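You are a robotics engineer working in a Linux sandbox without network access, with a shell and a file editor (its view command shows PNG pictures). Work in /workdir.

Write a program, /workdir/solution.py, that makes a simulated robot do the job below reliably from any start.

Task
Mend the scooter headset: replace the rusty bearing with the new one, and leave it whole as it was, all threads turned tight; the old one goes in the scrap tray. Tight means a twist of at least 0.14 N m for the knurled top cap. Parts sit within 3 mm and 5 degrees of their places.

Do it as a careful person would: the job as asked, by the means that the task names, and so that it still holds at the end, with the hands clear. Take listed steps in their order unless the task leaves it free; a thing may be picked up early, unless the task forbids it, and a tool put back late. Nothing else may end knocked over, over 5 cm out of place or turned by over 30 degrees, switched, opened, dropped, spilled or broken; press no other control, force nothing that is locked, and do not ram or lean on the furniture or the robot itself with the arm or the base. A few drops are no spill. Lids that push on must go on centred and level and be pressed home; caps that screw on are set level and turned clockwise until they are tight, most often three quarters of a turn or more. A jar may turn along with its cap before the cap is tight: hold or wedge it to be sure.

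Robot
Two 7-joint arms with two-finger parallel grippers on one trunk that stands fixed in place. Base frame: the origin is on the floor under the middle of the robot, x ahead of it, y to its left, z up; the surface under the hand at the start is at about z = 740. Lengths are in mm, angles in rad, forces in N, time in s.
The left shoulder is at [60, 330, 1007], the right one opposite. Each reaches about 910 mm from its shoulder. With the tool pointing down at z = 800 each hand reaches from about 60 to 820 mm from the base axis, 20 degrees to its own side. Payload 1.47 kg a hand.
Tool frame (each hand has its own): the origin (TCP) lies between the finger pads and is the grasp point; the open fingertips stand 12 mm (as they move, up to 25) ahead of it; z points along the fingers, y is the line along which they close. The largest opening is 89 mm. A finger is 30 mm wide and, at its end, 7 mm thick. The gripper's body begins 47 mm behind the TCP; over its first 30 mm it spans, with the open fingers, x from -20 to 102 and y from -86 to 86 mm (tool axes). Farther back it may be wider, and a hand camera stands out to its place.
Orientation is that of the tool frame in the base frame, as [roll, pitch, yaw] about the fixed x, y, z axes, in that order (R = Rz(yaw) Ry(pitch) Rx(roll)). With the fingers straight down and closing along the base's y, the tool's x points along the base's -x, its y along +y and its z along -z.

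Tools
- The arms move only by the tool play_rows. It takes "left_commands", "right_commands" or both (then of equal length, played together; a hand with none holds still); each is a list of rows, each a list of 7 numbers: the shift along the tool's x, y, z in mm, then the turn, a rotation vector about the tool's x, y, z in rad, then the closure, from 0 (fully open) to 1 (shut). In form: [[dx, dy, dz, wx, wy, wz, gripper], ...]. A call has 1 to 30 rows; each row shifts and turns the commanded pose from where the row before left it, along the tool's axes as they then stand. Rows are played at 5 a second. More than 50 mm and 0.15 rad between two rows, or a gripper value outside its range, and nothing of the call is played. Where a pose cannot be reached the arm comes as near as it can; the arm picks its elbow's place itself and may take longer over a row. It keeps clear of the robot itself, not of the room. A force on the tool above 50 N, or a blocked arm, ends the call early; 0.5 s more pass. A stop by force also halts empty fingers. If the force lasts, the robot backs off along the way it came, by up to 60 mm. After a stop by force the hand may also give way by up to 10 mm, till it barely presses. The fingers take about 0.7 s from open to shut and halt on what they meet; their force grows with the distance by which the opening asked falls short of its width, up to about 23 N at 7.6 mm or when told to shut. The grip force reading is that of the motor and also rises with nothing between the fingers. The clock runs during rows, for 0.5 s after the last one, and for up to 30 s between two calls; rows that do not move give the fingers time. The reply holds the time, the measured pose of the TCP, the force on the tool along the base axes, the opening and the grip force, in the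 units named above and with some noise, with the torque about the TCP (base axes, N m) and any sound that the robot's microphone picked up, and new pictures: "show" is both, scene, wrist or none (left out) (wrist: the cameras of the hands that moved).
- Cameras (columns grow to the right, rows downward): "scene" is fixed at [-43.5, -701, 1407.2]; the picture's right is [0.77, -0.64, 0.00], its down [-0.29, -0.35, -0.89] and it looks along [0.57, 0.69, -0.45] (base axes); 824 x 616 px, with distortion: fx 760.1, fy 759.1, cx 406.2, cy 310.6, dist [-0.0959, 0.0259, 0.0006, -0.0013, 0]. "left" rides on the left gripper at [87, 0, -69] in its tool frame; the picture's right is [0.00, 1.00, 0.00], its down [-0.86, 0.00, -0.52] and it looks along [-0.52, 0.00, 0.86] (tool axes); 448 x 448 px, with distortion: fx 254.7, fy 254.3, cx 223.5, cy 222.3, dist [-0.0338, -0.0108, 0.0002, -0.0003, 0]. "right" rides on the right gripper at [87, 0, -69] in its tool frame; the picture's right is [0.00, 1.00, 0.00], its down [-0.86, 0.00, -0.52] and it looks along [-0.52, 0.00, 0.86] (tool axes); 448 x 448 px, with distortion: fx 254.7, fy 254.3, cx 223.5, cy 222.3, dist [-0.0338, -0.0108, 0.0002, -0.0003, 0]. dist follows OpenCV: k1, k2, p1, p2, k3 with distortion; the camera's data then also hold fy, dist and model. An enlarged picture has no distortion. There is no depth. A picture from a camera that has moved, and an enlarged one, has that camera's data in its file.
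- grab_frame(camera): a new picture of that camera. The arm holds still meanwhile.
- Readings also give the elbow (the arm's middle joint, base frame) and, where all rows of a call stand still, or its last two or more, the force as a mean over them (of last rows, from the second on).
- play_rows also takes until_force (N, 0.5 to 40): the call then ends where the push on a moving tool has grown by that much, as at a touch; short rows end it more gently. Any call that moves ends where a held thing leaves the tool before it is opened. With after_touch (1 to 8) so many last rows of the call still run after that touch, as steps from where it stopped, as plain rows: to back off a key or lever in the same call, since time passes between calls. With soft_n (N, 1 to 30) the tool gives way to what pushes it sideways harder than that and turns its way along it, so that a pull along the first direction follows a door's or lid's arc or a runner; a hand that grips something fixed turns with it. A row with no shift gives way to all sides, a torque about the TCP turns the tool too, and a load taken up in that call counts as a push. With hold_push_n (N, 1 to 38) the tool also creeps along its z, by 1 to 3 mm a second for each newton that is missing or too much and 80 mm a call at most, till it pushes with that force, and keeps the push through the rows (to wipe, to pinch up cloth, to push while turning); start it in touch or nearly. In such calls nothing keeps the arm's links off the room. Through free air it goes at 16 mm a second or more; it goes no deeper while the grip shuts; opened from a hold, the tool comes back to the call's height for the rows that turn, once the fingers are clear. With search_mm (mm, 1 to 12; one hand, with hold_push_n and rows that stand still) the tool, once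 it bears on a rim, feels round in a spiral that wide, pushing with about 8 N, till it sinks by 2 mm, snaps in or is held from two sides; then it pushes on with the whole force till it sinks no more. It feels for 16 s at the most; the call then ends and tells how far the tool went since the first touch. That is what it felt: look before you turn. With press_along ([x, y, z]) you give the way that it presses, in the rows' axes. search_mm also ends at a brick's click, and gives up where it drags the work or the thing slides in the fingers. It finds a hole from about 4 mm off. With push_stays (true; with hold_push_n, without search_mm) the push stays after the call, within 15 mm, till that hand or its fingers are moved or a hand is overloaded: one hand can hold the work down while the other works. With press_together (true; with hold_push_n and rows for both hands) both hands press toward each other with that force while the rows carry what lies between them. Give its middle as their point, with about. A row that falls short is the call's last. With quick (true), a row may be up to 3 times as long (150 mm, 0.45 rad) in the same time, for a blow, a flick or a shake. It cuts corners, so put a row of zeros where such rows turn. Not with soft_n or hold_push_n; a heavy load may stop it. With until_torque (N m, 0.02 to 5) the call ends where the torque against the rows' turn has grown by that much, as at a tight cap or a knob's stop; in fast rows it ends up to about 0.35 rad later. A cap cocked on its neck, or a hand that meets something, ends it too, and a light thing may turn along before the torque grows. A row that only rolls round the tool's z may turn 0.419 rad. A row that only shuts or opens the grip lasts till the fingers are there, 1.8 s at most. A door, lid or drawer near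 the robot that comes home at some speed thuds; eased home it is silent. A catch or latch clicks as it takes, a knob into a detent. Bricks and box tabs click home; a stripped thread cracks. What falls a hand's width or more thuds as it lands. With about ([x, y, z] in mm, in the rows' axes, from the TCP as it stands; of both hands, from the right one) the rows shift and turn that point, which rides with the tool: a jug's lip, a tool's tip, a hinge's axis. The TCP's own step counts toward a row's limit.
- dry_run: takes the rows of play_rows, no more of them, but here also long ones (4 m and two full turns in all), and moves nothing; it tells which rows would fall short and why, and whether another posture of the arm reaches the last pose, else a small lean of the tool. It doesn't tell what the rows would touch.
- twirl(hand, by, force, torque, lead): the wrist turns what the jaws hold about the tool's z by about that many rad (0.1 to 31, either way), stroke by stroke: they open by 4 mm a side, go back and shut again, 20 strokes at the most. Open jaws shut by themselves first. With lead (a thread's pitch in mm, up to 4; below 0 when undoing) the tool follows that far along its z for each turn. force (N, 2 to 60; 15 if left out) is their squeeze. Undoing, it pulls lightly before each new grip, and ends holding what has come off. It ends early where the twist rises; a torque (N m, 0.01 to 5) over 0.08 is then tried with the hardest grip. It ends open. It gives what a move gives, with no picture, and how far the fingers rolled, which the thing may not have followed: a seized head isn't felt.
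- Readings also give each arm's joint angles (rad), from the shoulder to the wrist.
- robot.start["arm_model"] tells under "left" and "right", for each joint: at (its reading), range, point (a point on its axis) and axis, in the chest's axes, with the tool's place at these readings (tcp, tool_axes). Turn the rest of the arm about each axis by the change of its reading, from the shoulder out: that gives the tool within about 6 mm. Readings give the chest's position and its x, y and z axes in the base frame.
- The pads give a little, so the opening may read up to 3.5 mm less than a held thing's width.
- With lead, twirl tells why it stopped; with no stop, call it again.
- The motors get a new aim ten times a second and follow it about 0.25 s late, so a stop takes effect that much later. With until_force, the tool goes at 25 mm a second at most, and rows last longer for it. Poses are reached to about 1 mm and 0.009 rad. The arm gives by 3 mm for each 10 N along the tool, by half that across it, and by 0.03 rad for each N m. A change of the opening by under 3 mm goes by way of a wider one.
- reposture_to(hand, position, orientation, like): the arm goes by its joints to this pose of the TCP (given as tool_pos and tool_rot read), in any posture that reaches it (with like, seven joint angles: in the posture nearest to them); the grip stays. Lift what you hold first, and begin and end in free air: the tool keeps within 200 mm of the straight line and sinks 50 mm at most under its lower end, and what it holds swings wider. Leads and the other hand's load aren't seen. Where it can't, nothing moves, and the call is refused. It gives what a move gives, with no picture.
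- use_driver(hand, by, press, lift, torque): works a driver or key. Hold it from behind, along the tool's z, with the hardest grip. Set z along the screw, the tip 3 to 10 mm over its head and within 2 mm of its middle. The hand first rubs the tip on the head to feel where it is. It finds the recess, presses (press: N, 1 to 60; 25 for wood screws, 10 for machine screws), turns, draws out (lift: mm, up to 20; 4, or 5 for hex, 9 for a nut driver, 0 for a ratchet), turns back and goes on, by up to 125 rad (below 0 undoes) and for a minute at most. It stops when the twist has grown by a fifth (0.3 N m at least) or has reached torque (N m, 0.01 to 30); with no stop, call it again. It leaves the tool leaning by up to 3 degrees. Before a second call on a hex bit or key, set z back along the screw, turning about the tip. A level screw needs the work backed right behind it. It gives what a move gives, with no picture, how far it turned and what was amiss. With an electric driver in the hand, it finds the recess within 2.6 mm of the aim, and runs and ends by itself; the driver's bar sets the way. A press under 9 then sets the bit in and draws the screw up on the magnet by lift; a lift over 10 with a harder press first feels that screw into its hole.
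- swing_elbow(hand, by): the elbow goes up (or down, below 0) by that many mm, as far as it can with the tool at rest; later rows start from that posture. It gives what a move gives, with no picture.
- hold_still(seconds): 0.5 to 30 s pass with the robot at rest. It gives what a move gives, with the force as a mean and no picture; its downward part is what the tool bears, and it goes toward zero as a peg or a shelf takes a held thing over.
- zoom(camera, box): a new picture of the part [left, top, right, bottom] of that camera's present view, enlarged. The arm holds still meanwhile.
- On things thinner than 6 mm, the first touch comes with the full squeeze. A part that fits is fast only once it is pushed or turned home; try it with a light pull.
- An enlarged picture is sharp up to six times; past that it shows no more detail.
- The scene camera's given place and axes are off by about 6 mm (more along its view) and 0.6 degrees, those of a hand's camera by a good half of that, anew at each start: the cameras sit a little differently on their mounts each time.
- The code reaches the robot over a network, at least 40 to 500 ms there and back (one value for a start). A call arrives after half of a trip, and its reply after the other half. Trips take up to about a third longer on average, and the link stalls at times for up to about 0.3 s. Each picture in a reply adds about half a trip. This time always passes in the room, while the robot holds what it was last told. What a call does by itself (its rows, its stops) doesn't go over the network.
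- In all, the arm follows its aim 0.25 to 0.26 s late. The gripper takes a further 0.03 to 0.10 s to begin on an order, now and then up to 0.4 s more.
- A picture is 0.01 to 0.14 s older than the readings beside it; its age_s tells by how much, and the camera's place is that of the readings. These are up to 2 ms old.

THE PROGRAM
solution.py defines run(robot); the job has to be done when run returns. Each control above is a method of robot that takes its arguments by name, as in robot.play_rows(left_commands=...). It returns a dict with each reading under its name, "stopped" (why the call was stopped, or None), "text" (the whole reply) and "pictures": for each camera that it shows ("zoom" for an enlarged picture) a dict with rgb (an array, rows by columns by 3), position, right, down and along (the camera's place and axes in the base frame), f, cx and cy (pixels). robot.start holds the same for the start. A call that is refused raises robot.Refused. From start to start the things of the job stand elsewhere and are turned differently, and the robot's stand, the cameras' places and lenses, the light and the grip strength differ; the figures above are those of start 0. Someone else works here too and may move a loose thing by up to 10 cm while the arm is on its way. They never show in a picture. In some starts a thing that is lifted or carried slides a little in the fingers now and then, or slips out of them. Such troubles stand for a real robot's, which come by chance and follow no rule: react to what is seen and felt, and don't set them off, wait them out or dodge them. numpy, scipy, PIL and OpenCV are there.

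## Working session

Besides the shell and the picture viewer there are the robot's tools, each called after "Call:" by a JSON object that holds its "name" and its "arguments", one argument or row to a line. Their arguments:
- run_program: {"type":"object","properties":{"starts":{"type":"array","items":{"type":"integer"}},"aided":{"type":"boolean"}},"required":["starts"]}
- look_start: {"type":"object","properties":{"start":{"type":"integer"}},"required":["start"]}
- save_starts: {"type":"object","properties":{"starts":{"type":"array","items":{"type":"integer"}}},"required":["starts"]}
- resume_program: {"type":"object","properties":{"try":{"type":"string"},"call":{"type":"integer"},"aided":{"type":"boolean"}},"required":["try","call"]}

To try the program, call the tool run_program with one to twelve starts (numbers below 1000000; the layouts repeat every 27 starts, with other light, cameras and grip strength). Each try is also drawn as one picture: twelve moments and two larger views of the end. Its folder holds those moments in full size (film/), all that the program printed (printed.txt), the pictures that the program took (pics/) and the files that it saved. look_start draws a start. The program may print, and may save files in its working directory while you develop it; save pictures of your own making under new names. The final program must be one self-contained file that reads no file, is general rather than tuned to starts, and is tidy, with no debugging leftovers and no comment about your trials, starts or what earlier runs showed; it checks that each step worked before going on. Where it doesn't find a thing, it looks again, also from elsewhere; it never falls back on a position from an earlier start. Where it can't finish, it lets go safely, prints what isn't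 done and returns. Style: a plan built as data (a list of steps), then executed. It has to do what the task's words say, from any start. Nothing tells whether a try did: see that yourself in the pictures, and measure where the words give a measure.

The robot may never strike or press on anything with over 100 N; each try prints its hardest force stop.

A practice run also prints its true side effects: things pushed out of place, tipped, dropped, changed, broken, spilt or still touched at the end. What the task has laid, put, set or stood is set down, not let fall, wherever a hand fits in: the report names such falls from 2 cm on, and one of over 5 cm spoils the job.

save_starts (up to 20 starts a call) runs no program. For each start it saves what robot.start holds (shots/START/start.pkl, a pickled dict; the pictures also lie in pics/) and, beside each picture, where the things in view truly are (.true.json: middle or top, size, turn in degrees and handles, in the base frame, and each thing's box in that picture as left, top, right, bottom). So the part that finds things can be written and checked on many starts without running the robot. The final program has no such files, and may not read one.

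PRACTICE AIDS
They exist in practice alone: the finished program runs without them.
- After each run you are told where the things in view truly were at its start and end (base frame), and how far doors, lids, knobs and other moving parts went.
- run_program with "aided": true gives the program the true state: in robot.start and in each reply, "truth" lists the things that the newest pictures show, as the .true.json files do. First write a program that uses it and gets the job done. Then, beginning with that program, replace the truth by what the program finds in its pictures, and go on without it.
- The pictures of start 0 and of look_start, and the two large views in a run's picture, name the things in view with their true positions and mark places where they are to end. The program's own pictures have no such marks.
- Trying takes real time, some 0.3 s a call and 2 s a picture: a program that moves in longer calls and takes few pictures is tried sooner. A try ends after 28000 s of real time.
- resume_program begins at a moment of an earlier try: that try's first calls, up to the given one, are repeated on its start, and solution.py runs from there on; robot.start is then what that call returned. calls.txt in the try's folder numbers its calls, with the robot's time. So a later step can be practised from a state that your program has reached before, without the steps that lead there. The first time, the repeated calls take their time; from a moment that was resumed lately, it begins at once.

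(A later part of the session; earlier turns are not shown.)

```bash
cd /workdir && sed -n 1,480p main.py
```

```text
"""Replace the rusty bearing of a scooter headset and put the headset together again.

The right hand does the work. It holds each ring by the lower corners of its pads with the tool
leaning 45 degrees, so that the fingers reach down beside the steerer and the hand's camera looks
straight down through the ring. A part that has fallen or been moved is sought, stood upright and
taken again. Lengths are in mm and angles in degrees unless stated otherwise.
"""
import math
from collections import namedtuple
from functools import lru_cache
from itertools import product

import cv2
import numpy as np
from scipy.optimize import least_squares, minimize
from scipy.spatial.transform import Rotation

# ---------------------------------------------------------------- ways to hold things

# corner: where on the fingertips' edge (tool x) the part is pinched
# play: how much wider than the part the fingers open
Hold = namedtuple('Hold', 'width lean corner play')


def corner_hold(width, lean, play=18):
    """A hold with the lowest corners of the pads."""
    return Hold(width, lean, -15 * max(-1, min(1, lean / 25)), play)


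# ---------------------------------------------------------------- the things of the job

Colour = namedtuple('Colour', 'hue spread saturation value')
ORANGE = Colour(24, 9, (0.74, 2), (0.15, 2))
ANY_ORANGE = Colour(24, 13, (0.64, 2), (0.15, 2))
YELLOW = Colour(42, 8, (0.63, 2), (0.2, 2))
VIOLET = Colour(275, 28, (0.3, 2), (0.1, 2))
NAVY = Colour(219, 20, (0.35, 2), (0.1, 2))
GREEN = Colour(115, 42, (0.25, 2), (0.1, 2))
RED = Colour(1, 11, (0.48, 2), (0.12, 2))
RUST = Colour(19, 8.5, (0.2, 0.8), (0.04, 0.45))
BLACK = Colour(0, 360, (-1, 0.42), (-1, 0.28))
STEEL = Colour(0, 360, (-1, 0.26), (0.2, 2))

# body: height of the piece that is held (the cap's stem comes under it)
# seat: height of the part's top over the steerer's top when it is in place
# grip: how far under its top the fingers take it
# band: inner and outer radius of its coloured face
# edges: (radius, height over its top) of the circles seen from above
# underside: (radii, half width, contrast) of a circle that shows only when it is upside down
Part = namedtuple('Part', 'name hold height body seat grip colour band edges underside', defaults=(None,))
RING = corner_hold(35.4, 45)
SPACER_EDGES = ((17.8, 0), (15.25, 0), (14.55, -0.8))
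BEARING_EDGES = ((20.75, 0), (19.8, 0), (17.7, 0), (16.55, 0))
CAP = Part('top cap', corner_hold(38, 20), 26, 14, 15, 9.5, STEEL, (0, 17), ((17.2, 0), (18.7, -1.2)),
           ((4.5,), 2.5, 0.2))
CLAMP = Part('bar clamp', corner_hold(40, 45), 40, 40, 1, 20, ORANGE, (15, 20), ((20.25, 0), (15.55, 0)))
PURPLE = Part('purple spacer', RING, 9.7, 9.7, -39, 7.9, VIOLET, (14.7, 17.7), SPACER_EDGES)
GOLD = Part('gold spacer', RING, 9.7, 9.7, -48.7, 7.9, YELLOW, (14.7, 17.7), SPACER_EDGES)
COVER = Part('dust cover', corner_hold(48, 45), 10.6, 10.6, -58.4, 9.2, BLACK, (16, 23.5), ((24.2, -4), (14.6, -1)),
             ((18.6, 19, 19.4, 19.8), 0.5, 0.07))
BLUE = Part('centring ring', corner_hold(37, 45), 9, 9, -65, 5, NAVY, (14.7, 18.5), ((18.55, 0), (14.7, 0)),
            ((16.4, 16.8, 17.2), 0.4, 0.035))
OLD = Part('rusty bearing', corner_hold(41.5, 45), 9, 9, -71, 4.8, RUST, (16.6, 20.7), BEARING_EDGES)
NEW = Part('new bearing', corner_hold(41.5, 45), 9, 9, -71, 5.3, GREEN, (17.7, 19.8), BEARING_EDGES)
STEERER_EDGES = ((5.6, -1), (13.05, -1), (14.3, -2.3))
STEERER_WIDTH = 28.4
LUGS = 13                         # the clamp's lugs stand out this far
THREAD_PITCH = 1.0
TIGHT = 0.14                      # N m

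# Places near the scooter are given to its side (toward the robot), to its rear and over the board.
BOARD_DROP = 305                  # the board lies this far under the steerer's top
BOARD_SIDES, BOARD_ENDS, BOARD_THICK = (-85, 235), (-350, 510), 12
STAND = 10                        # height of the new bearing's stand
TRAY_SIZE, TRAY_RIM, TRAY_FLOOR = (100, 130), 25, 4
ROW = 150                         # parts are laid out this far to the side
# Blocks: their spans to the side, to the rear and in height, and a radius that is added all round.
SCOOTER = [((0, 0), (0, 0), (0, 240), 26), ((0, 0), (-35, 35), (0, 112), 24), ((-38, 38), (-50, 50), (0, 30), 0),
           *[((-16, 16), (back, back + 25), (165 - 1.4 * back - 45, 225 - 1.4 * back), 0) for back in (10, 35, 60)],
           *[((-50, 50), (back, back + 50), (34 + 0.176 * back, 70 + 0.176 * back), 0) for back in range(68, 360, 50)],
           ((-38, 38), (365, 490), (0, 140), 0), ((-22, 22), (350, 490), (0, 182), 0)]
# The hand stays near the board: the leaflet stands behind it and a wall beyond its front end.
OUT_OF_BOUNDS = [((-900, -200), (-900, 900), (-50, 300), 0), ((-900, 900), (-900, -505), (-50, 900), 0)]

# ---------------------------------------------------------------- the robot

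SHOULDER = np.array([60.0, -330.0, 1007.0])
UPPER_ARM, FOREARM = 298, 385
WRIST_BACK = 247                  # from the TCP back to the wrist
EASY_POSTURE = [0.5, 0.1, 0.0, 1.7, 0.8, 1.25, -1.55]
LEFT_REST = dict(position=[357, 238, 1645], orientation=[-2.19, 0.98, -2.4], like=[0.3, -0.15, 0, 0.5, 0, 1.55, -2.64])
LOOKOUTS = ((400, -150, 1200), (510, -140, 1180), (400, 0, 1200), (480, -300, 1200))
OPEN = 89
WIDE_TURN = 40
STROKE = 120                      # turn of the cap with one grip
LEANS = (-30, -15, 0, 20, 45, 60, 70)
LEAN_LIMITS = (-45, 70)           # what the board allows when a part is laid down
TOPPLE = 115                      # turned this far, an upside-down part falls the right way up

UP = np.array([0.0, 0.0, 1.0])


class Mishap(Exception):
    """A step did not go as meant; it may be tried again."""


def unit(heading):
    angle = np.radians(heading)
    return np.stack([np.cos(angle), np.sin(angle), 0 * angle], -1)


def bearing_of(vector):
    return math.degrees(math.atan2(vector[1], vector[0]))


def angle_between(a, b):
    return math.degrees(math.acos(np.clip(a @ b / np.linalg.norm(a) / np.linalg.norm(b), -1, 1)))


def wrap(angle):
    return (angle + 180) % 360 - 180


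def in_wrist_range(heading):
    """The same heading within the one turn that the wrist can go through."""
    return wrap(heading - 35) + 35


def at_height(point, z):
    return np.array([point[0], point[1], z], float)


def apart(a, b):
    return math.hypot(a[0] - b[0], a[1] - b[1])


def attitude(heading, tilt, spin=0):
    """The axes of a thing that is spun about its own axis and then tilted toward heading."""
    return Rotation.from_euler('ZYZ', [heading, tilt, spin], degrees=True).as_matrix()


AROUND = unit(np.arange(0, 360, 5.0))
RADIUS = np.hypot(*np.mgrid[-40:41, -40:41])


# ---------------------------------------------------------------- seeing

# How a loose part lies: the middle of its body, its own upward axis, the way of the clamp's lugs,
# and whether that is known well enough to take it straight to the headset.
Rest = namedtuple('Rest', 'middle axis lugs sure', defaults=(UP, None, False))


class View:
    """A picture with its camera, corrected by how the camera really sits on its mount."""

    def __init__(self, picture, mount=np.zeros(6)):
        self.picture = picture
        self.rgb = np.asarray(picture['rgb'], np.float32) / 255
        self.focal = np.array([picture['f'], picture.get('fy', picture['f'])])
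        self.middle = np.array([picture['cx'], picture['cy']])
        self.distortion = np.array(picture.get('dist', np.zeros(5)), float)
        self.given_axes = np.array([picture['right'], picture['down'], picture['along']], float).T
        self.given_position = np.array(picture['position'], float)
        self.position = self.given_position + self.given_axes @ mount[:3]
        self.axes = self.given_axes @ Rotation.from_rotvec(mount[3:]).as_matrix()

    def pixels(self, points):
        local = (points - self.position) @ self.axes
        flat = np.clip(local[..., :2] / np.maximum(local[..., 2:], 1), -1.3, 1.3)
        x, y = flat[..., 0], flat[..., 1]
        k1, k2, p1, p2 = self.distortion[:4]
        r2 = x * x + y * y
        gain = 1 + k1 * r2 + k2 * r2 * r2
        bent = np.stack([x * gain + 2 * p1 * x * y + p2 * (r2 + 2 * x * x),
                         y * gain + 2 * p2 * x * y + p1 * (r2 + 2 * y * y)], -1)
        return bent * self.focal + self.middle

    def ray(self, pixel):
        flat = ((np.array(pixel) - self.middle) / self.focal).reshape(1, 1, 2)
        way = self.axes @ np.append(cv2.undistortPoints(flat, np.eye(3), self.distortion), 1)
        return way / np.linalg.norm(way)

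    def in_line(self, point, z):
        """The place at height z that is seen where point is."""
        return self.position + (point - self.position) * (z - self.position[2]) / (point[2] - self.position[2])

    def sample(self, image, points):
        pixels = self.pixels(points).astype(np.float32)
        values = cv2.remap(image, pixels.reshape(-1, pixels.shape[-2], 2), None, cv2.INTER_LINEAR)
        return values.reshape(pixels.shape[:-1] + image.shape[2:])

    def likeness(self, colour):
        """How much each pixel has that colour, from 0 to 1."""
        hue, saturation, value = cv2.split(cv2.cvtColor(cv2.blur(self.rgb, (2, 2)), cv2.COLOR_RGB2HSV))
        like = np.clip((colour.spread - np.abs(wrap(hue - colour.hue))) / 5 + 0.5, 0, 1)
        for channel, (low, high) in ((saturation, colour.saturation), (value, colour.value)):
            like *= np.clip(np.minimum(channel - low, high - channel) / 0.08 + 0.5, 0, 1)
        return like

    def ground_plan(self, colour, middle, reach):
        """The likeness laid out on the level plane through middle, 1 mm a cell; and the cells' places."""
        steps = np.arange(-reach, reach + 1.0)
        places = middle + np.stack(np.meshgrid(steps, steps, [0.0]), -1)[:, :, 0]
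        return self.sample(self.likeness(colour), places), places

    def contrast(self, centres, radii, half):
        """The step in colour across level circles, in every direction."""
        inner, outer = (self.sample(self.rgb, centres[..., None, :] + r[..., None, None] * AROUND)
                        for r in (radii - half, radii + half))
        return np.linalg.norm(np.sqrt(outer) - np.sqrt(inner), axis=-1)


def bare_steel(view):
    """The colour of steel, as it is told from the wood in this picture."""
    wood = np.median(cv2.cvtColor(view.rgb, cv2.COLOR_RGB2HSV)[..., 1])
    return STEEL._replace(saturation=(-1, 0.82 * wood))


def peaks(view, colour, guess, reach, face, around, least):
    """The places within reach of guess that have the colour on the face and not around it, the best first."""
    kernel = face / face.sum() - sum(area / area.sum() for area in around if area.any())
    plan, places = view.ground_plan(colour, guess, reach + 40)
    score, places = cv2.filter2D(plan, -1, kernel.astype(np.float32))[40:-40, 40:-40], places[40:-40, 40:-40]
    found = []
    while score.max() > least:
        found.append(places[np.unravel_index(np.argmax(score), score.shape)])
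        score[np.linalg.norm(places - found[-1], axis=-1) < 35] = 0
    return found


def spots(view, part, guess, reach):
    """The places that look like the part from above."""
    inner, margin = (0, 12) if part in (CAP, CLAMP) else (part.band[0], 5)
    colour, least = (bare_steel(view), 0.55) if part is CAP else (part.colour, 0.3)
    around = (np.abs(RADIUS - part.hold.width / 2 - margin) < 2, RADIUS < inner - 4)
    return peaks(view, colour, guess, reach, (RADIUS >= inner) & (RADIUS <= part.band[1]), around, least)


def rim_colour(view, ring):
    return bare_steel(view) if ring is NEW else ring.colour


def patches(view, ring, guess, reach):
    """The places that look like the ring in any attitude."""
    radius = ring.hold.width / 2
    return peaks(view, rim_colour(view, ring), guess, reach, RADIUS < radius, (np.abs(RADIUS - radius - 9) < 4,) * 2, 0.13)


def fit_circles(view, guess, edges, span, depth):
    """The top centre of a level part with these edges, and the share of them that is seen.

    It is sought within span of guess sideways and within depth along the line of sight.
    """
    steps = np.arange(-span, span + 0.01, 0.5)
    sight = (guess - view.position) / (guess - view.position)[2]
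    grid = guess + np.stack(np.meshgrid(steps, steps, [0.0]), -1).reshape(-1, 3)
    grid = (grid[:, None] + np.arange(-depth, depth + 0.01, 2.0)[:, None] * sight).reshape(-1, 3)
    score = sum(np.minimum(view.contrast(grid + height * UP, np.array(radius), 0.4), 0.15).mean(-1)
                for radius, height in edges)
    centre = grid[np.argmax(score)]
    radii, heights = np.repeat(np.array(edges, float), len(AROUND), axis=0).T

    def misses(top):
        hits = view.position + rays * ((top[2] + heights - view.position[2]) / rays[:, 2])[:, None]
        return np.linalg.norm(hits[:, :2] - top[:2], axis=1) - radii

    for window in (0.7, 0.5):
        offsets = np.arange(-window, window + 0.01, 0.05)
        profile = np.hstack([view.contrast(centre + height * UP, radius + offsets, 0.3)
                             for radius, height in edges])
        peak = profile.max(0)
        crest = np.maximum(profile - 0.7 * peak, 0) + 1e-9
        found = radii + offsets @ crest / crest.sum(0)
        rays = centre + heights[:, None] * UP + found[:, None] * np.tile(AROUND, (len(edges), 1)) - view.position
        weights = np.clip(peak / 0.1, 0, 1) * (peak > np.maximum(profile[0], profile[-1]))
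        centre = least_squares(lambda top: np.append(weights * misses(top), (top[2] - guess[2]) / (3 * depth + 0.1)),
                               centre, loss='soft_l1', f_scale=0.08).x
    return centre, float(np.mean((weights > 0.4) & (np.abs(misses(centre)) < 0.25)))


def solve_mount(views, centres):
    """The camera's seat that makes one fixed point of its sightings; the point; the worst miss."""
    seen = [(centre - view.position) @ view.axes for view, centre in zip(views, centres)]

    def misses(x):
        turn = Rotation.from_rotvec(x[3:6]).as_matrix()
        rows = [x[:3] / 3, x[3:6] / 0.004]
        for view, local in zip(views, seen):
            miss = ((x[6:] - view.given_position) @ view.given_axes - x[:3]) @ turn - local
            sight = local / np.linalg.norm(local)
            rows.append((miss - 0.85 * sight * (miss @ sight)) / 0.15)
        return np.concatenate(rows)

    answer = least_squares(misses, np.append(np.zeros(6), centres[0]), x_scale='jac')
    return answer.x[:6], answer.x[6:], 0.15 * np.abs(answer.fun[6:]).max()


def clamp_ray(view):
    """The line of sight to the largest orange patch, or None."""
    count, _, stats, middles = cv2.connectedComponentsWithStats((view.likeness(ORANGE) > 0.5).astype(np.uint8))
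    if count < 2 or stats[1:, cv2.CC_STAT_AREA].max() < 60:
        return None
    return view.position, view.ray(middles[1 + np.argmax(stats[1:, cv2.CC_STAT_AREA])])


def crossing(first, second):
    """Where two lines come nearest, and how near."""
    (a, u), (b, v) = first, second
    s, t = np.linalg.lstsq(np.stack([u, -v], 1), b - a, rcond=None)[0]
    return (a + s * u + b + t * v) / 2, np.linalg.norm(a + s * u - b - t * v)


def lug_heading(view, top):
    """The way in which the clamp's two lugs point."""
    ways = unit(np.arange(0, 360, 0.25))
    points = top - 3 * UP + np.linspace(25, 30, 6)[:, None, None] * ways
    orange = (view.sample(view.likeness(ANY_ORANGE), points) > 0.5).mean(0) > 0.5
    rough = bearing_of(orange @ ways)
    turns = wrap(np.arange(0, 360, 0.25) - rough)
    turns = turns[orange & (np.abs(turns) < 35)]
    if len(turns) < 60 or not 28 < np.ptp(turns) < 55:
        raise Mishap("the clamp's lugs are not to be seen")
    return wrap(rough + (turns.min() + turns.max()) / 2)


def tray_corners(view, guess, reach):
    """The corners of the tray's rim, or None unless its whole outline is seen."""
    plan, places = view.ground_plan(RED, guess, reach)
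    mask = cv2.morphologyEx((plan > 0.5).astype(np.uint8), cv2.MORPH_OPEN, np.ones((3, 3)))
    count, labels, stats, _ = cv2.connectedComponentsWithStats(mask)
    large = [label for label in range(1, count) if stats[label, cv2.CC_STAT_AREA] > 400]
    if not large:
        return None
    box = cv2.minAreaRect(places[np.isin(labels, large)][:, :2].astype(np.float32))
    if np.abs(np.sort(box[1]) - TRAY_SIZE).max() > 16:
        return None
    return np.array([at_height(corner, guess[2]) for corner in cv2.boxPoints(box)])


def ring_of(radius, *heights):
    return np.vstack([radius * AROUND[::3] + height * UP for height in heights])


# The clamp in its own frame (x along the lugs) as convex pieces: corners, shade, place in depth.
UNKNOWN, PAINT, BOLT = range(3)
CLAMP_PIECES = [(ring_of(20.25, -20, 20), PAINT, (0, 0, 0)),
                (np.array(list(product((19, 32), (-9.7, 9.7), (-20, 20)))), PAINT, (26, 0, 0)),
                *[(ring_of(15, z), UNKNOWN, (0, 0, z)) for z in (-20, 20)],
                *[(ring_of(4.3, -10, -14)[:, [0, 2, 1]] + (26, 0, z), BOLT, (26, -12, 0)) for z in (-10, 10)],
                *[(ring_of(2.4, 10)[:, [0, 2, 1]] + (26, 0, z), BOLT, (26, 10, 0)) for z in (-10, 10)]]
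# The ways in which it can lie: tilt, spin and the height of its middle.
CLAMP_RESTS = ((0, 0, 20), (180, 0, 20), (90, 70, 20), (90, -70, 20), (90, 0, 32), (90, 180, 20))


def clamp_rest(view, guess, ground):
    """How the clamp lies near guess, by its outline and its bolts; or None."""
    scale = 2 * np.linalg.norm(guess - view.position) / view.focal[0]
    dark = BLACK._replace(saturation=(-1, 0.62), value=(-1, 0.55 * np.median(view.rgb.max(-1))))
    paint, bolts = (cv2.resize(view.likeness(colour), None, fx=scale, fy=scale, interpolation=cv2.INTER_AREA)
                    for colour in (ANY_ORANGE, dark))

    def misfit(values, tilt, spin, height):
        middle, axes = at_height(values, ground + height), attitude(values[2], tilt, spin)
        eye, drawing = (view.position - middle) @ axes, np.zeros(paint.shape, np.uint8)
        for corners, shade, _ in sorted(CLAMP_PIECES, key=lambda piece: -np.linalg.norm(eye - piece[2])):
            pixels = (view.pixels(middle + corners @ axes.T) * scale * 8).astype(np.int32)
            cv2.fillConvexPoly(drawing, cv2.convexHull(pixels), shade, shift=3)
        gain = (2 * paint[drawing == PAINT] - 1).sum() + 4 * (bolts[drawing == BOLT] - 0.3).sum()
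        return -gain / max(paint.sum(), 2500)

    fits = []
    for way in CLAMP_RESTS:
        starts = [at_height(guess - 3 * attitude(heading, *way[:2])[:, 0], heading) for heading in range(0, 360, 15)]
        for start in sorted(starts, key=lambda values: misfit(values, *way))[:4]:
            search = dict(initial_simplex=np.vstack([start, start + np.diag([3, 3, 8])]), xatol=0.3, fatol=0.01)
            fit = minimize(misfit, start, way, method='Nelder-Mead', options=search)
            fits.append((fit.fun, tuple(fit.x), way))
    miss, values, (tilt, spin, height) = min(fits)
    axes = attitude(values[2], tilt, spin)
    return Rest(at_height(values, ground + height), axes[:, 2], axes[:, 0]) if miss < -0.45 else None


def cap_rest(view, guess, ground):
    """How the cap lies near guess, by the rims of its head: level, keeled over or on its rim; or None."""
    sight = view.position - guess
    shades = cv2.GaussianBlur(np.sqrt(view.rgb), (0, 0), 0.3 * view.focal[0] / np.linalg.norm(sight))
    grid = np.array([[(x, y, 0.0)] for x, y in product(range(-12, 13), repeat=2)])

    def fit(heading, tilt, height):
        middles, axes = view.in_line(guess, ground + height) + grid, attitude(heading, tilt)
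        ways, axis = AROUND[::2] @ axes.T, axes[:, 2]
        near = math.copysign(CAP.body / 2, sight @ axis) * axis
        shown = ways @ sight > 0
        rims = np.vstack([near + 18.6 * ways, 18.6 * ways[shown] - near])
        across = np.cross(np.cross(axis, np.vstack([ways, ways[shown]])), sight)
        across *= 0.7 / np.linalg.norm(across, axis=1, keepdims=True)
        inner, outer = (view.sample(shades, middles + rims + sign * across) for sign in (-1, 1))
        score = (np.minimum(np.linalg.norm(outer - inner, axis=-1) / 0.08, 1) - 0.35).sum(-1) / len(ways)
        return score.max(), Rest(middles[np.argmax(score), 0], axis)

    score, rest = max(fit(0, 0, 19), fit(0, 0, 7), key=lambda result: result[0])
    if score < 0.82:
        tumbled = [fit(heading, *way) for heading in range(0, 360, 10) for way in ((41, 17.7), (90, 19))]
        score, rest = max((score, rest), *tumbled, key=lambda result: result[0])
    if abs(rest.axis[2]) < 0.1:
        ends = view.sample(view.rgb, rest.middle + np.array([[[-13], [13]]]) * rest.axis).max(-1)[0]
        rest = rest._replace(axis=rest.axis * (1 if ends[0] < ends[1] else -1))
    return rest if score > 0.5 else None


def rim_rest(view, ring, guess, ground):
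    """How a ring near guess stands on its rim or leans steeply; or None."""
    width = ring.hold.width
    for rough in patches(view, ring, view.in_line(guess, ground + width / 2), 35):
        plan, places = view.ground_plan(rim_colour(view, ring), rough, 40)
        points = places[(plan > 0.4) & (RADIUS < width / 2 + 7)][:, :2]
        ways = np.linalg.svd(points - points.mean(0), full_matrices=False)[2]
        low, high = np.percentile(points @ ways.T, (1, 99), axis=0)
        length, breadth = high - low
        if -12 < length - width < 5 and breadth < 0.8 * width:
            return Rest(at_height((low + high) / 2 @ ways, ground + width / 2), at_height(ways[1], 0))
    return None


def upside_down(view, part, top, lugs):
    if part is CLAMP:
        heads = np.array(list(product((23.5, 25, 27, 28.5), (11.5, 12.3, 13.1), (-10,))))
        right, left = (view.sample(view.rgb, (top + heads * (1, side, 1) @ attitude(bearing_of(lugs), 0).T)[None])
                       for side in (-1, 1))
        return (left @ (1, 0, -0.8)).mean() < (right @ (1, 0, -0.8)).mean()
    if part.underside is None:
        return False
    radii, half, contrast = part.underside
    return np.median(view.contrast(top, np.array(radii), half), axis=-1).max() > contrast


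def make_out(view, part, guess, ground):
    """How the part rests on the ground near guess, or None if it is not there."""
    found = spots(view, part, view.in_line(guess, ground + min(part.height, 28)), 30)
    if not found:
        return None if part in (CAP, CLAMP) else rim_rest(view, part, guess, ground)
    rough, lugs = found[0], None
    if part in (CAP, CLAMP):
        rest = (cap_rest if part is CAP else clamp_rest)(view, rough, ground)
        if rest is None or abs(rest.axis[2]) < 0.9:
            return rest
        rough, lugs = view.in_line(rest.middle + part.body / 2 * UP, ground + part.height), rest.lugs
    top, share = fit_circles(view, rough, part.edges, 3, 14)
    if share < 0.25:
        top = rough
    if upside_down(view, part, top, lugs):
        return Rest(view.in_line(top, ground + part.body) - part.body / 2 * UP, -UP, lugs)
    raised = part.height < 20 and share > 0.4 and top[2] > ground + part.height + 0.6 * STAND
    level = ground + part.height + (STAND if raised else 0)
    sure = share > 0.4 and abs(top[2] - level) < 5 and (part is not CLAMP or angle_between(view.position - top, UP) < 15)
    return Rest(view.in_line(top, level) - part.body / 2 * UP, UP, lugs, sure)


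# ---------------------------------------------------------------- moving

def fingertip(opening):
    """How far the fingertips stand ahead of the TCP; they swing on links as they close."""
    return math.sqrt(55 ** 2 - (opening / 2 - 9) ** 2) - 29.94


def pinch(hold):
    """The point of the pads that takes the part, in the tool's frame."""
    return np.array([hold.corner, 0.0, fingertip(hold.width)])


class Place(namedtuple('Place', 'hold point heading')):
    """Where the hand is: the pinch of a hold at a point, with the fingers leaning toward heading."""

    @property
    def axes(self):
        (c, s), (cl, sl) = ((math.cos(a), math.sin(a)) for a in np.radians([self.heading, self.hold.lean]))
        return np.array([[c * cl, s, c * sl], [s * cl, -c, s * sl], [sl, 0, -cl]])

    @property
    def pose(self):
```

```bash
cd /workdir && sed -n 480,960p main.py
```

```text
    def pose(self):
        axes = self.axes
        return self.point - axes @ pinch(self.hold), axes

    def moved(self, by):
        return self._replace(point=self.point + by)

    def at_height(self, z):
        return self._replace(point=at_height(self.point, z))


def path(places, step):
    """The places after the first with more between them, at most step and 8 degrees apart."""
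    found = []
    for a, b in zip(places, places[1:]):
        shift, turn, lean = b.point - a.point, b.heading - a.heading, b.hold.lean - a.hold.lean
        count = max(1, math.ceil(max(np.linalg.norm(shift) / step, math.hypot(turn, lean) / 7.9)))
        found += [Place(b.hold._replace(lean=a.hold.lean + lean * share), a.point + shift * share, a.heading + turn * share)
                  for share in np.linspace(0, 1, count + 1)[1:]]
    return found


@lru_cache
def hand_outline(opening):
    """Balls (x, y, z, radius) in the tool's frame: the fingers, the body, the camera and the wrist."""
    half, tip = opening / 2, fingertip(opening)
    finger = [*[(x, half + 3.5, tip - 4, 4.5) for x in (-11, 0, 11)], *[(x, half + 5, tip - 20, 8) for x in (-7, 7)]]
    body = [(0, half + 13, -25, 17), (0, 0.6 * half + 38, -52, 20), (0, 35, -88, 32)]
    middle = [(88, 0, -72, 20), (55, 0, -92, 20), (0, 0, -125, 43), (0, 0, -185, 45), (0, 0, -WRIST_BACK, 58)]
    return np.array([(x, side * y, z, r) for x, y, z, r in finger + body for side in (-1, 1)] + middle)


FINGER_BALLS = 10


def wrist_and_elbow(place):
    """Where the wrist is, and about where the elbow is when it is up."""
    position, axes = place.pose
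    wrist = position - WRIST_BACK * axes[:, 2]
    span = np.linalg.norm(wrist - SHOULDER)
    bend = math.acos(np.clip((UPPER_ARM ** 2 + span ** 2 - FOREARM ** 2) / (2 * UPPER_ARM * span), -1, 1))
    rise = math.asin((wrist - SHOULDER)[2] / span) + bend
    return wrist, SHOULDER + UPPER_ARM * (math.cos(rise) * unit(bearing_of(wrist - SHOULDER)) + math.sin(rise) * UP)


def arm_outline(place):
    """Balls (x, y, z, radius) in the base frame that cover the open hand and the forearm."""
    position, axes = place.pose
    balls = hand_outline(round(min(place.hold.width + place.hold.play, OPEN)))
    wrist, elbow = wrist_and_elbow(place)
    return np.vstack([np.column_stack([position + balls[:, :3] @ axes.T, balls[:, 3]]),
                      *[[*(wrist + share * (elbow - wrist)), 55] for share in (0.25, 0.5, 0.75)]])


def strain(place):
    """A cost for how near the arm comes to its limits there."""
    wrist, elbow = wrist_and_elbow(place)
    span, skew = np.linalg.norm(wrist - SHOULDER), place.heading - bearing_of(wrist - SHOULDER)
    bend = angle_between(wrist - elbow, place.axes[:, 2])
    return (2 * max(0, 290 - span) + 3 * max(0, span - 670) + 2 * max(0, 30 - bend) + 2 * max(0, bend - 115)
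            + 3 * max(0, abs(skew) - 135))


class Hand:
    """The right hand with its camera."""

    def __init__(self, robot):
        self.robot = robot
        self.state = robot.start
        self.closure = 0.0
        self.load = None          # the part in the fingers
        self.load_width = 0
        self.hold = RING          # how it is held
        self.lost = None          # the part that has just slipped
        self.mount = np.zeros(6)
        self.lens = View(robot.start['pictures']['right'])
        self.eye = (self.lens.position - self.position) @ self.axes
        self.eye_axes = self.axes.T @ self.lens.axes

    @property
    def position(self):
        return np.array(self.state['right_tool_pos'], float)

    @property
    def axes(self):
        return Rotation.from_euler('xyz', self.state['right_tool_rot']).as_matrix()

    @property
    def heading(self):
        return in_wrist_range(bearing_of(self.axes[:, 1]) + 90)

    @property
    def force(self):
        return np.array(self.state.get('right_mean force', self.state['right_ft_force']), float)

    @property
    def twist(self):
        return self.state['right_wrist_torque'][2]

    @property
    def opening(self):
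        return self.state['right_grip_width']

    @property
    def wound_up(self):
        joints = self.state['right_joint angles']
        return abs(joints[2]) > 0.7 or abs(joints[4]) > 2.1 or joints[5] < -0.3

    def point(self, hold):
        return self.position + self.axes @ pinch(hold)

    def place(self, hold):
        ahead = self.axes[:, 2]
        lean = math.degrees(math.atan2(ahead @ unit(self.heading), -ahead[2]))
        return Place(hold._replace(lean=lean), self.point(hold), self.heading)

    def rows_to(self, poses, longest=1):
        rows, (position, axes) = [], (self.position, self.axes)
        for next_position, next_axes in poses:
            shift, turn = next_position - position, Rotation.from_matrix(axes.T @ next_axes).as_rotvec()
            count = 1 + int(max(np.linalg.norm(shift) / 49, np.linalg.norm(turn) / 0.149) / longest)
            for i in range(count):
                now = axes @ Rotation.from_rotvec(turn * i / count).as_matrix()
                rows.append([*(shift @ now / count).tolist(), *(turn / count).tolist(), self.closure])
            position, axes = next_position, next_axes
        return rows

    def still(self, count):
        return [[0, 0, 0, 0, 0, 0, self.closure]] * count

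    def play(self, rows, **limit):
        """Plays the rows and tells why they stopped, if they did."""
        for first in range(0, len(rows), 30):
            self.state = self.robot.play_rows(right_commands=rows[first:first + 30], **limit)
            stopped = self.state['stopped']
            if self.load and (self.opening < self.load_width - 3.5 or 'left the tool' in (stopped or '')):
                self.lost, self.load = self.load, None
                raise Mishap(f'the {self.lost.name} slipped in the fingers')
            if stopped:
                return stopped
        return None

    def follow(self, poses, **limit):
        """Goes through the poses and comes to rest; True if the limit on force or twist ended that."""
        stopped = self.play(self.rows_to(poses) + self.still(2), **limit)
        if stopped and 'left the tool' in stopped:
            nearest = np.argmin([np.linalg.norm(position - self.position) + 200 * np.linalg.norm(axes - self.axes)
                                 for position, axes in poses])
            return self.follow(poses[nearest:], **limit)
        if stopped:
            self.play(self.still(2))
            if not limit or 'asked' not in stopped:
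                raise Mishap(f'the arm was stopped ({stopped})')
        elif np.linalg.norm(self.position - poses[-1][0]) > 8:
            raise Mishap('the arm fell short of its aim')
        return bool(stopped)

    def move(self, *places, step=40, **limit):
        return self.follow([place.pose for place in path([self.place(places[0].hold), *places], step)], **limit)

    def shift(self, by, step=40, **limit):
        shares = np.linspace(0, 1, math.ceil(np.linalg.norm(by) / step + 1e-9) + 1)[1:]
        return self.follow([(self.position + share * by, self.axes) for share in shares], **limit)

    def can_move(self, *places):
        """Whether the arm gets through the places."""
        way = path([self.place(places[0].hold), *places], 40)
        rows = self.rows_to([place.pose for place in way[::-math.ceil(len(way) / 30)][::-1]], longest=10)
        return 'fall short' not in self.robot.dry_run(right_commands=rows)['text']

    def trim(self, place, within=0.6):
        """Takes up the small miss with which a move ends."""
        for _ in range(3):
            miss = place.point - self.point(place.hold)
            if np.linalg.norm(miss) > within:
                self.move(place.moved(-0.4 * miss))

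    def set_opening(self, opening):
        self.load = None
        closure = float(np.clip(1 - opening / OPEN, 0, 1))
        if closure != self.closure:
            self.closure = closure
            self.play(self.still(3))

    def open_for(self, hold):
        self.set_opening(hold.width + hold.play)

    def grasp(self, part, hold, slack=0):
        """Shuts the fingers; True if they halt at the width of the hold."""
        self.set_opening(0)
        if -3.5 - slack < self.opening - hold.width < 2 + slack:
            self.load, self.hold, self.load_width = part, hold, self.opening
        return self.load is part

    def unwind(self, place):
        """Goes to the place by the joints, ending in an easy posture."""
        position, axes = place.pose
        orientation = Rotation.from_matrix(axes).as_euler('xyz')
        self.state = self.robot.reposture_to(hand='right', position=position.tolist(),
                                             orientation=orientation.tolist(), like=EASY_POSTURE)
        self.play(self.still(2))

    def look(self):
        return View(self.robot.grab_frame(camera='right')['pictures']['right'], self.mount)

    def look_at(self, point, size):
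        """An enlarged picture that spans about size around point."""
        self.lens.position, self.lens.axes = self.position + self.axes @ self.eye, self.axes @ self.eye_axes
        edge = min(self.lens.rgb.shape[:2])
        half = np.clip(self.lens.focal[0] * size / 2 / np.linalg.norm(point - self.lens.position), edge / 12, edge / 2)
        middle = np.clip(self.lens.pixels(point), half, edge - half)
        box = [int(value) for value in (*(middle - half), *(middle + half))]
        return View(self.robot.zoom(camera='right', box=box)['pictures']['zoom'], self.mount)


# ---------------------------------------------------------------- the bench

class Bench:
    """What is known of the things on the board."""

    def __init__(self, top):
        self.top = top            # middle of the steerer's top
        self.rear = -90           # heading from the headset to the rear wheel, and of the clamp's lugs
        self.tray = None          # corners of its rim
        self.stand = None         # where the new bearing stood
        self.stack = [OLD, BLUE, COVER, GOLD, PURPLE, CLAMP, CAP]
        self.lying = {}           # the Rest of each loose part

    @property
    def board(self):
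        return self.top[2] - BOARD_DROP

    @property
    def front(self):
        return in_wrist_range(self.rear + 180)

    @property
    def frame(self):
        return np.array([unit(self.rear - 90), unit(self.rear), UP])

    def spot(self, side, back, height=0):
        return at_height(self.top, self.board) + np.array([side, back, height]) @ self.frame

    def local(self, points):
        return (points - at_height(self.top, self.board)) @ self.frame.T

    def seat(self, part):
        return self.top + part.seat * UP

    def carry_height(self, part):
        """Height of the pinch at which the part passes over the headset."""
        over = CAP.seat if CAP in self.stack else 0
        return self.top[2] + over + 14 + max(part.height - part.grip, 12)

    def in_tray(self, point):
        return self.tray is not None and cv2.pointPolygonTest(self.tray[:, :2].astype(np.float32), tuple(point[:2]), False) > 0

    def ground(self, point):
        """The height of what a part at that place stands on."""
        side, back, _ = self.local(point)
        if math.hypot(side, back) < 25:
            return self.top[2]
        on_board = BOARD_SIDES[0] < side < BOARD_SIDES[1] and BOARD_ENDS[0] < back < BOARD_ENDS[1]
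        return self.board + (TRAY_FLOOR if self.in_tray(point) else 0) - (0 if on_board else BOARD_THICK)

    def blocks(self, but=None, low=False):
        """All that is in the way, as rows of the lower corner, the upper corner and the radius."""
        def post(point, radius):
            side, back, height = self.local(point)
            return (side, side), (back, back), (-BOARD_THICK, height), radius

        blocks = SCOOTER + OUT_OF_BOUNDS + [post(self.seat(CAP) if CAP in self.stack else self.top, 20)]
        if low:
            blocks.append((BOARD_SIDES, BOARD_ENDS, (-BOARD_THICK, 0), 0))
        if self.tray is not None:
            blocks += [post(a + share * (b - a), 2) for a, b in zip(self.tray, np.roll(self.tray, 1, axis=0))
                       for share in np.arange(0, 1, 0.1)]
        if self.stand is not None:
            blocks.append(post(self.stand, 18))
        for part, rest in self.lying.items():
            if part is not but:
                level = abs(rest.axis[2]) > 0.9
                top = rest.middle + (part.body / 2 if level else 20) * UP
                blocks.append(post(top, part.hold.width / 2 if level else 26))
                if rest.lugs is not None:
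                    blocks.append(post(top + 24 * at_height(rest.lugs, 0), 12))
        return np.array([[*np.array(spans).T.ravel(), radius] for *spans, radius in blocks])

    def room(self, balls, blocks):
        """The least room between the balls and the blocks."""
        centres = self.local(balls[:, :3])[:, None]
        gaps = np.maximum(np.maximum(blocks[:, :3] - centres, centres - blocks[:, 3:6]), 0)
        sideways = np.maximum(np.hypot(gaps[..., 0], gaps[..., 1]) - blocks[:, 6], 0)
        return (np.hypot(sideways, gaps[..., 2]) - balls[:, 3:]).min()

    def room_at(self, point, but=None):
        """How far the nearest thing on the board is from that place."""
        return self.room(np.array([[*at_height(point, self.board + 2), 0]]), self.blocks(but))

    def bay(self):
        """The free place near the headset over which parts go up and down."""
        def cost(back):
            spot = self.spot(ROW - 10, back, 60)
            crowding = 200 if self.in_tray(spot) else 2 * max(0, 55 - self.room_at(spot))
            return 0.15 * abs(back) + crowding + strain(Place(RING, spot, self.front))

        return self.spot(ROW - 10, min(range(-120, 300, 20), key=cost), 50)


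# ---------------------------------------------------------------- the job

# way_in: the last, straight stretch to the place
Option = namedtuple('Option', 'cost place way_in note', defaults=(np.zeros(3), None))


class Job:
    def __init__(self, robot):
        self.robot = robot
        self.hand = Hand(robot)
        self.bench = None
        self.offset = None        # from the pinch to the held part's top centre, in the tool's frame

    # ------------------------------------------------------------ finding ways

    def clearance(self, places, blocks):
        """The least room that the arm and its load have at these places."""
        balls = [arm_outline(place) for place in places]
        if self.hand.load:
            balls += [[[*place.point, 25]] for place in places]
        return self.bench.room(np.vstack(balls), blocks)

    def routes(self, place):
        """Yields the clear ways to the place, each up, across and down, the lowest first.

        Wide turns are made high up, where the wrist is well bent.
        """
        start, blocks, top = self.hand.place(place.hold), self.bench.blocks(), self.bench.top[2]
        needed = np.clip(self.clearance([place], blocks) - 1, 0, 8)
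        lowest = max(start.point[2], place.point[2], top + 20 if abs(place.heading - start.heading) > WIDE_TURN else 0)
        for height in np.arange(lowest, max(top + 110, lowest + 1), 20):
            way = [start.at_height(height), place.at_height(height), place]
            if self.clearance([way[0], *path(way, 15)], blocks) >= needed:
                yield way

    def travel(self, place):
        way = next((way for way in self.routes(place) if self.hand.can_move(*way)), None)
        if way is None:
            raise Mishap('there is no clear way for the hand')
        self.hand.move(*way)

    def ease_arm(self):
        """Puts the empty arm back in an easy posture if it has wound itself up."""
        hand, bench = self.hand, self.bench
        if hand.wound_up and not hand.load:
            free_air = Place(RING, bench.spot(110, 40, BOARD_DROP + 110), bench.front)
            way = next((way for way in self.routes(free_air) if hand.can_move(*way)), None)
            hand.move(*way or [hand.place(RING).at_height(free_air.point[2])])
            hand.unwind(free_air)

    def go_to_best(self, options, but=None):
        """Goes to where the way in of the best option begins, of those that are clear and in reach."""
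        bench, rated = self.bench, []
        blocks = {low: bench.blocks(but, low) for low in (False, True)}
        for option in options:
            cost = option.cost + strain(option.place)
            balls = arm_outline(option.place)[FINGER_BALLS:]
            if cost < option.cost + 250 and (balls[:, 2] - balls[:, 3]).min() > bench.board + 2:
                sweep = [option.place.moved(-share * option.way_in) for share in (0, 0.2, 0.5, 1)]
                room = bench.room(np.vstack([arm_outline(place) for place in sweep]),
                                  blocks[bool(bench.ground(option.place.point) < bench.board)])
                if room > 1:
                    rated.append((cost + 6 * max(0, 10 - room), option))
        for _, option in sorted(rated, key=lambda entry: entry[0])[:60]:
            way = next(self.routes(option.place.moved(-option.way_in)), None)
            if way and self.hand.can_move(*way, option.place):
                self.hand.move(*way)
                return option
        return None

    # ------------------------------------------------------------ looking round

    def rest_left_arm(self):
        self.hand.state = self.robot.reposture_to(hand='left', **LEFT_REST)
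        if np.linalg.norm(np.subtract(self.hand.state['left_tool_pos'], LEFT_REST['position'])) > 30:
            raise Mishap('the left arm is not out of the way')

    def find_headset(self):
        hand, rays = self.hand, []
        lookouts = [Place(RING, np.array(point, float), 90) for point in LOOKOUTS]
        hand.unwind(lookouts[0])
        for lookout in lookouts:
            hand.move(lookout)
            ray = clamp_ray(hand.look())
            if ray is None:
                continue
            clamps = [point for point, gap in (crossing(ray, other) for other in rays) if gap < 15]
            if clamps:
                break
            rays.append(ray)
        else:
            raise Mishap('the headset is not to be seen')
        guess = clamps[0] + (CAP.seat + CLAMP.height / 2 - 5) * UP
        hand.move(Place(RING, guess + 65 * UP, 90))
        view = hand.look_at(guess, 130)
        for rough in spots(view, CAP, guess, 35):
            top, share = fit_circles(view, rough, CAP.edges, 5, 24)
            if share > 0.3:
                break
        else:
            raise Mishap('the top cap is not to be seen')
        self.bench = Bench(top - CAP.seat * UP)
        self.calibrate(CAP)
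        self.bench.rear = self.clamp_heading()

    def cap_heading(self, turn):
        return bearing_of(self.bench.top - SHOULDER) + turn

    def calibrate(self, part):
        """Looks at the topmost part from all sides, to learn its place and the camera's seat."""
        hand, bench, pictures = self.hand, self.bench, []
        mount, centre = hand.mount, bench.seat(part)
        self.ease_arm()
        self.travel(Place(RING, centre + 30 * UP, bench.front))
        for hold, heading in ((RING, bench.front), (CAP.hold, self.cap_heading(50)), (CAP.hold, self.cap_heading(-50)),
                              (RING, self.cap_heading(-55)), (CAP.hold, self.cap_heading(0))):
            hand.move(Place(hold, centre + (22 if hold is RING else 16) * UP, heading))
            pictures.append(hand.look_at(centre, 85).picture)
        for span, depth in ((9, 10), (2, 4), (1, 2)):
            views = [View(picture, mount) for picture in pictures]
            fits = [fit_circles(view, centre, part.edges, span, depth) for view in views]
            mount, centre, miss = solve_mount(views, [fit[0] for fit in fits])
        if miss > 0.9 or min(fit[1] for fit in fits) < 0.25:
            raise Mishap(f'the views of the {part.name} do not agree')
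        hand.mount, bench.top = mount, centre - part.seat * UP

    def clamp_heading(self):
        bench = self.bench
        self.travel(Place(RING, bench.top + 40 * UP, bench.front))
        return lug_heading(self.hand.look_at(bench.seat(CLAMP), 90), bench.seat(CLAMP))

    def find_tray(self):
        bench = self.bench
        for side, back in ((110, 60), (130, -70), (130, 250), (20, 130), (-70, 250)):
            self.travel(Place(RING, bench.spot(side, back, BOARD_DROP + 60), bench.front))
            corners = tray_corners(self.hand.look(), bench.spot(70, 0, TRAY_RIM), 450)
            if corners is not None:
                bench.tray = corners
                return
        raise Mishap('the scrap tray is not to be seen')

    def inspect(self, target, size, rises):
        """A picture of target from one of those heights, from straight above if that can be; or None."""
        bench, options = self.bench, []
        hold, scooter = corner_hold(self.hand.opening, 45, 0), bench.blocks()[:len(SCOOTER)]
        for rise, side, slant, turn in product(rises, (0, 60, -60, 130, -130, 220), (0, 0.3, 0.8), (0, -30, -60, -90, 30)):
            if slant == 0 and (side or size > 150):
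                continue
            heading = bench.front + turn
            place = Place(hold, target + rise * UP + side * bench.frame[0] - slant * (rise + 137) * unit(heading), heading)
            position, axes = place.pose
            sight = position + axes @ self.hand.eye - target
            if abs(sight @ axes[:, 1]) < 0.65 * abs(sight @ axes @ self.hand.eye_axes[:, 2]):
                line = np.array([[*(target + share * sight), 0] for share in np.arange(0.15, 1, 0.07)])
                hidden = 0 if size > 150 or target[2] > bench.top[2] else max(0, 24 - bench.room(line, scooter))
                options.append(Option(0.4 * rise + 0.5 * abs(side) + 90 * slant + 0.3 * abs(turn) + 15 * hidden, place))
        return self.go_to_best(options) and self.hand.look_at(target, size)

    def likely_places(self, part):
        """Yields where the part was last, and then whatever looks like it from there outward."""
        bench = self.bench
        last = bench.lying[part].middle if part in bench.lying else None
        sweep = [bench.spot(side, back) for side in (ROW, -110, 380) for back in range(-530, 700, 240)]
        sweep.sort(key=lambda spot: apart(spot, bench.spot(ROW, 0) if last is None else last))
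        if last is not None:
            yield last
            sweep.insert(0, at_height(last, bench.board))
        tried = [rest.middle for other, rest in bench.lying.items() if other is not part and part is CAP]
        for spot in sweep:
            self.hand.set_opening(OPEN)
            view = self.inspect(spot, 340, (170, 260, 350))
            for _, guess in (spots(view, part, spot + min(part.height, 22) * UP, 230)[:3] if view else ()):
```

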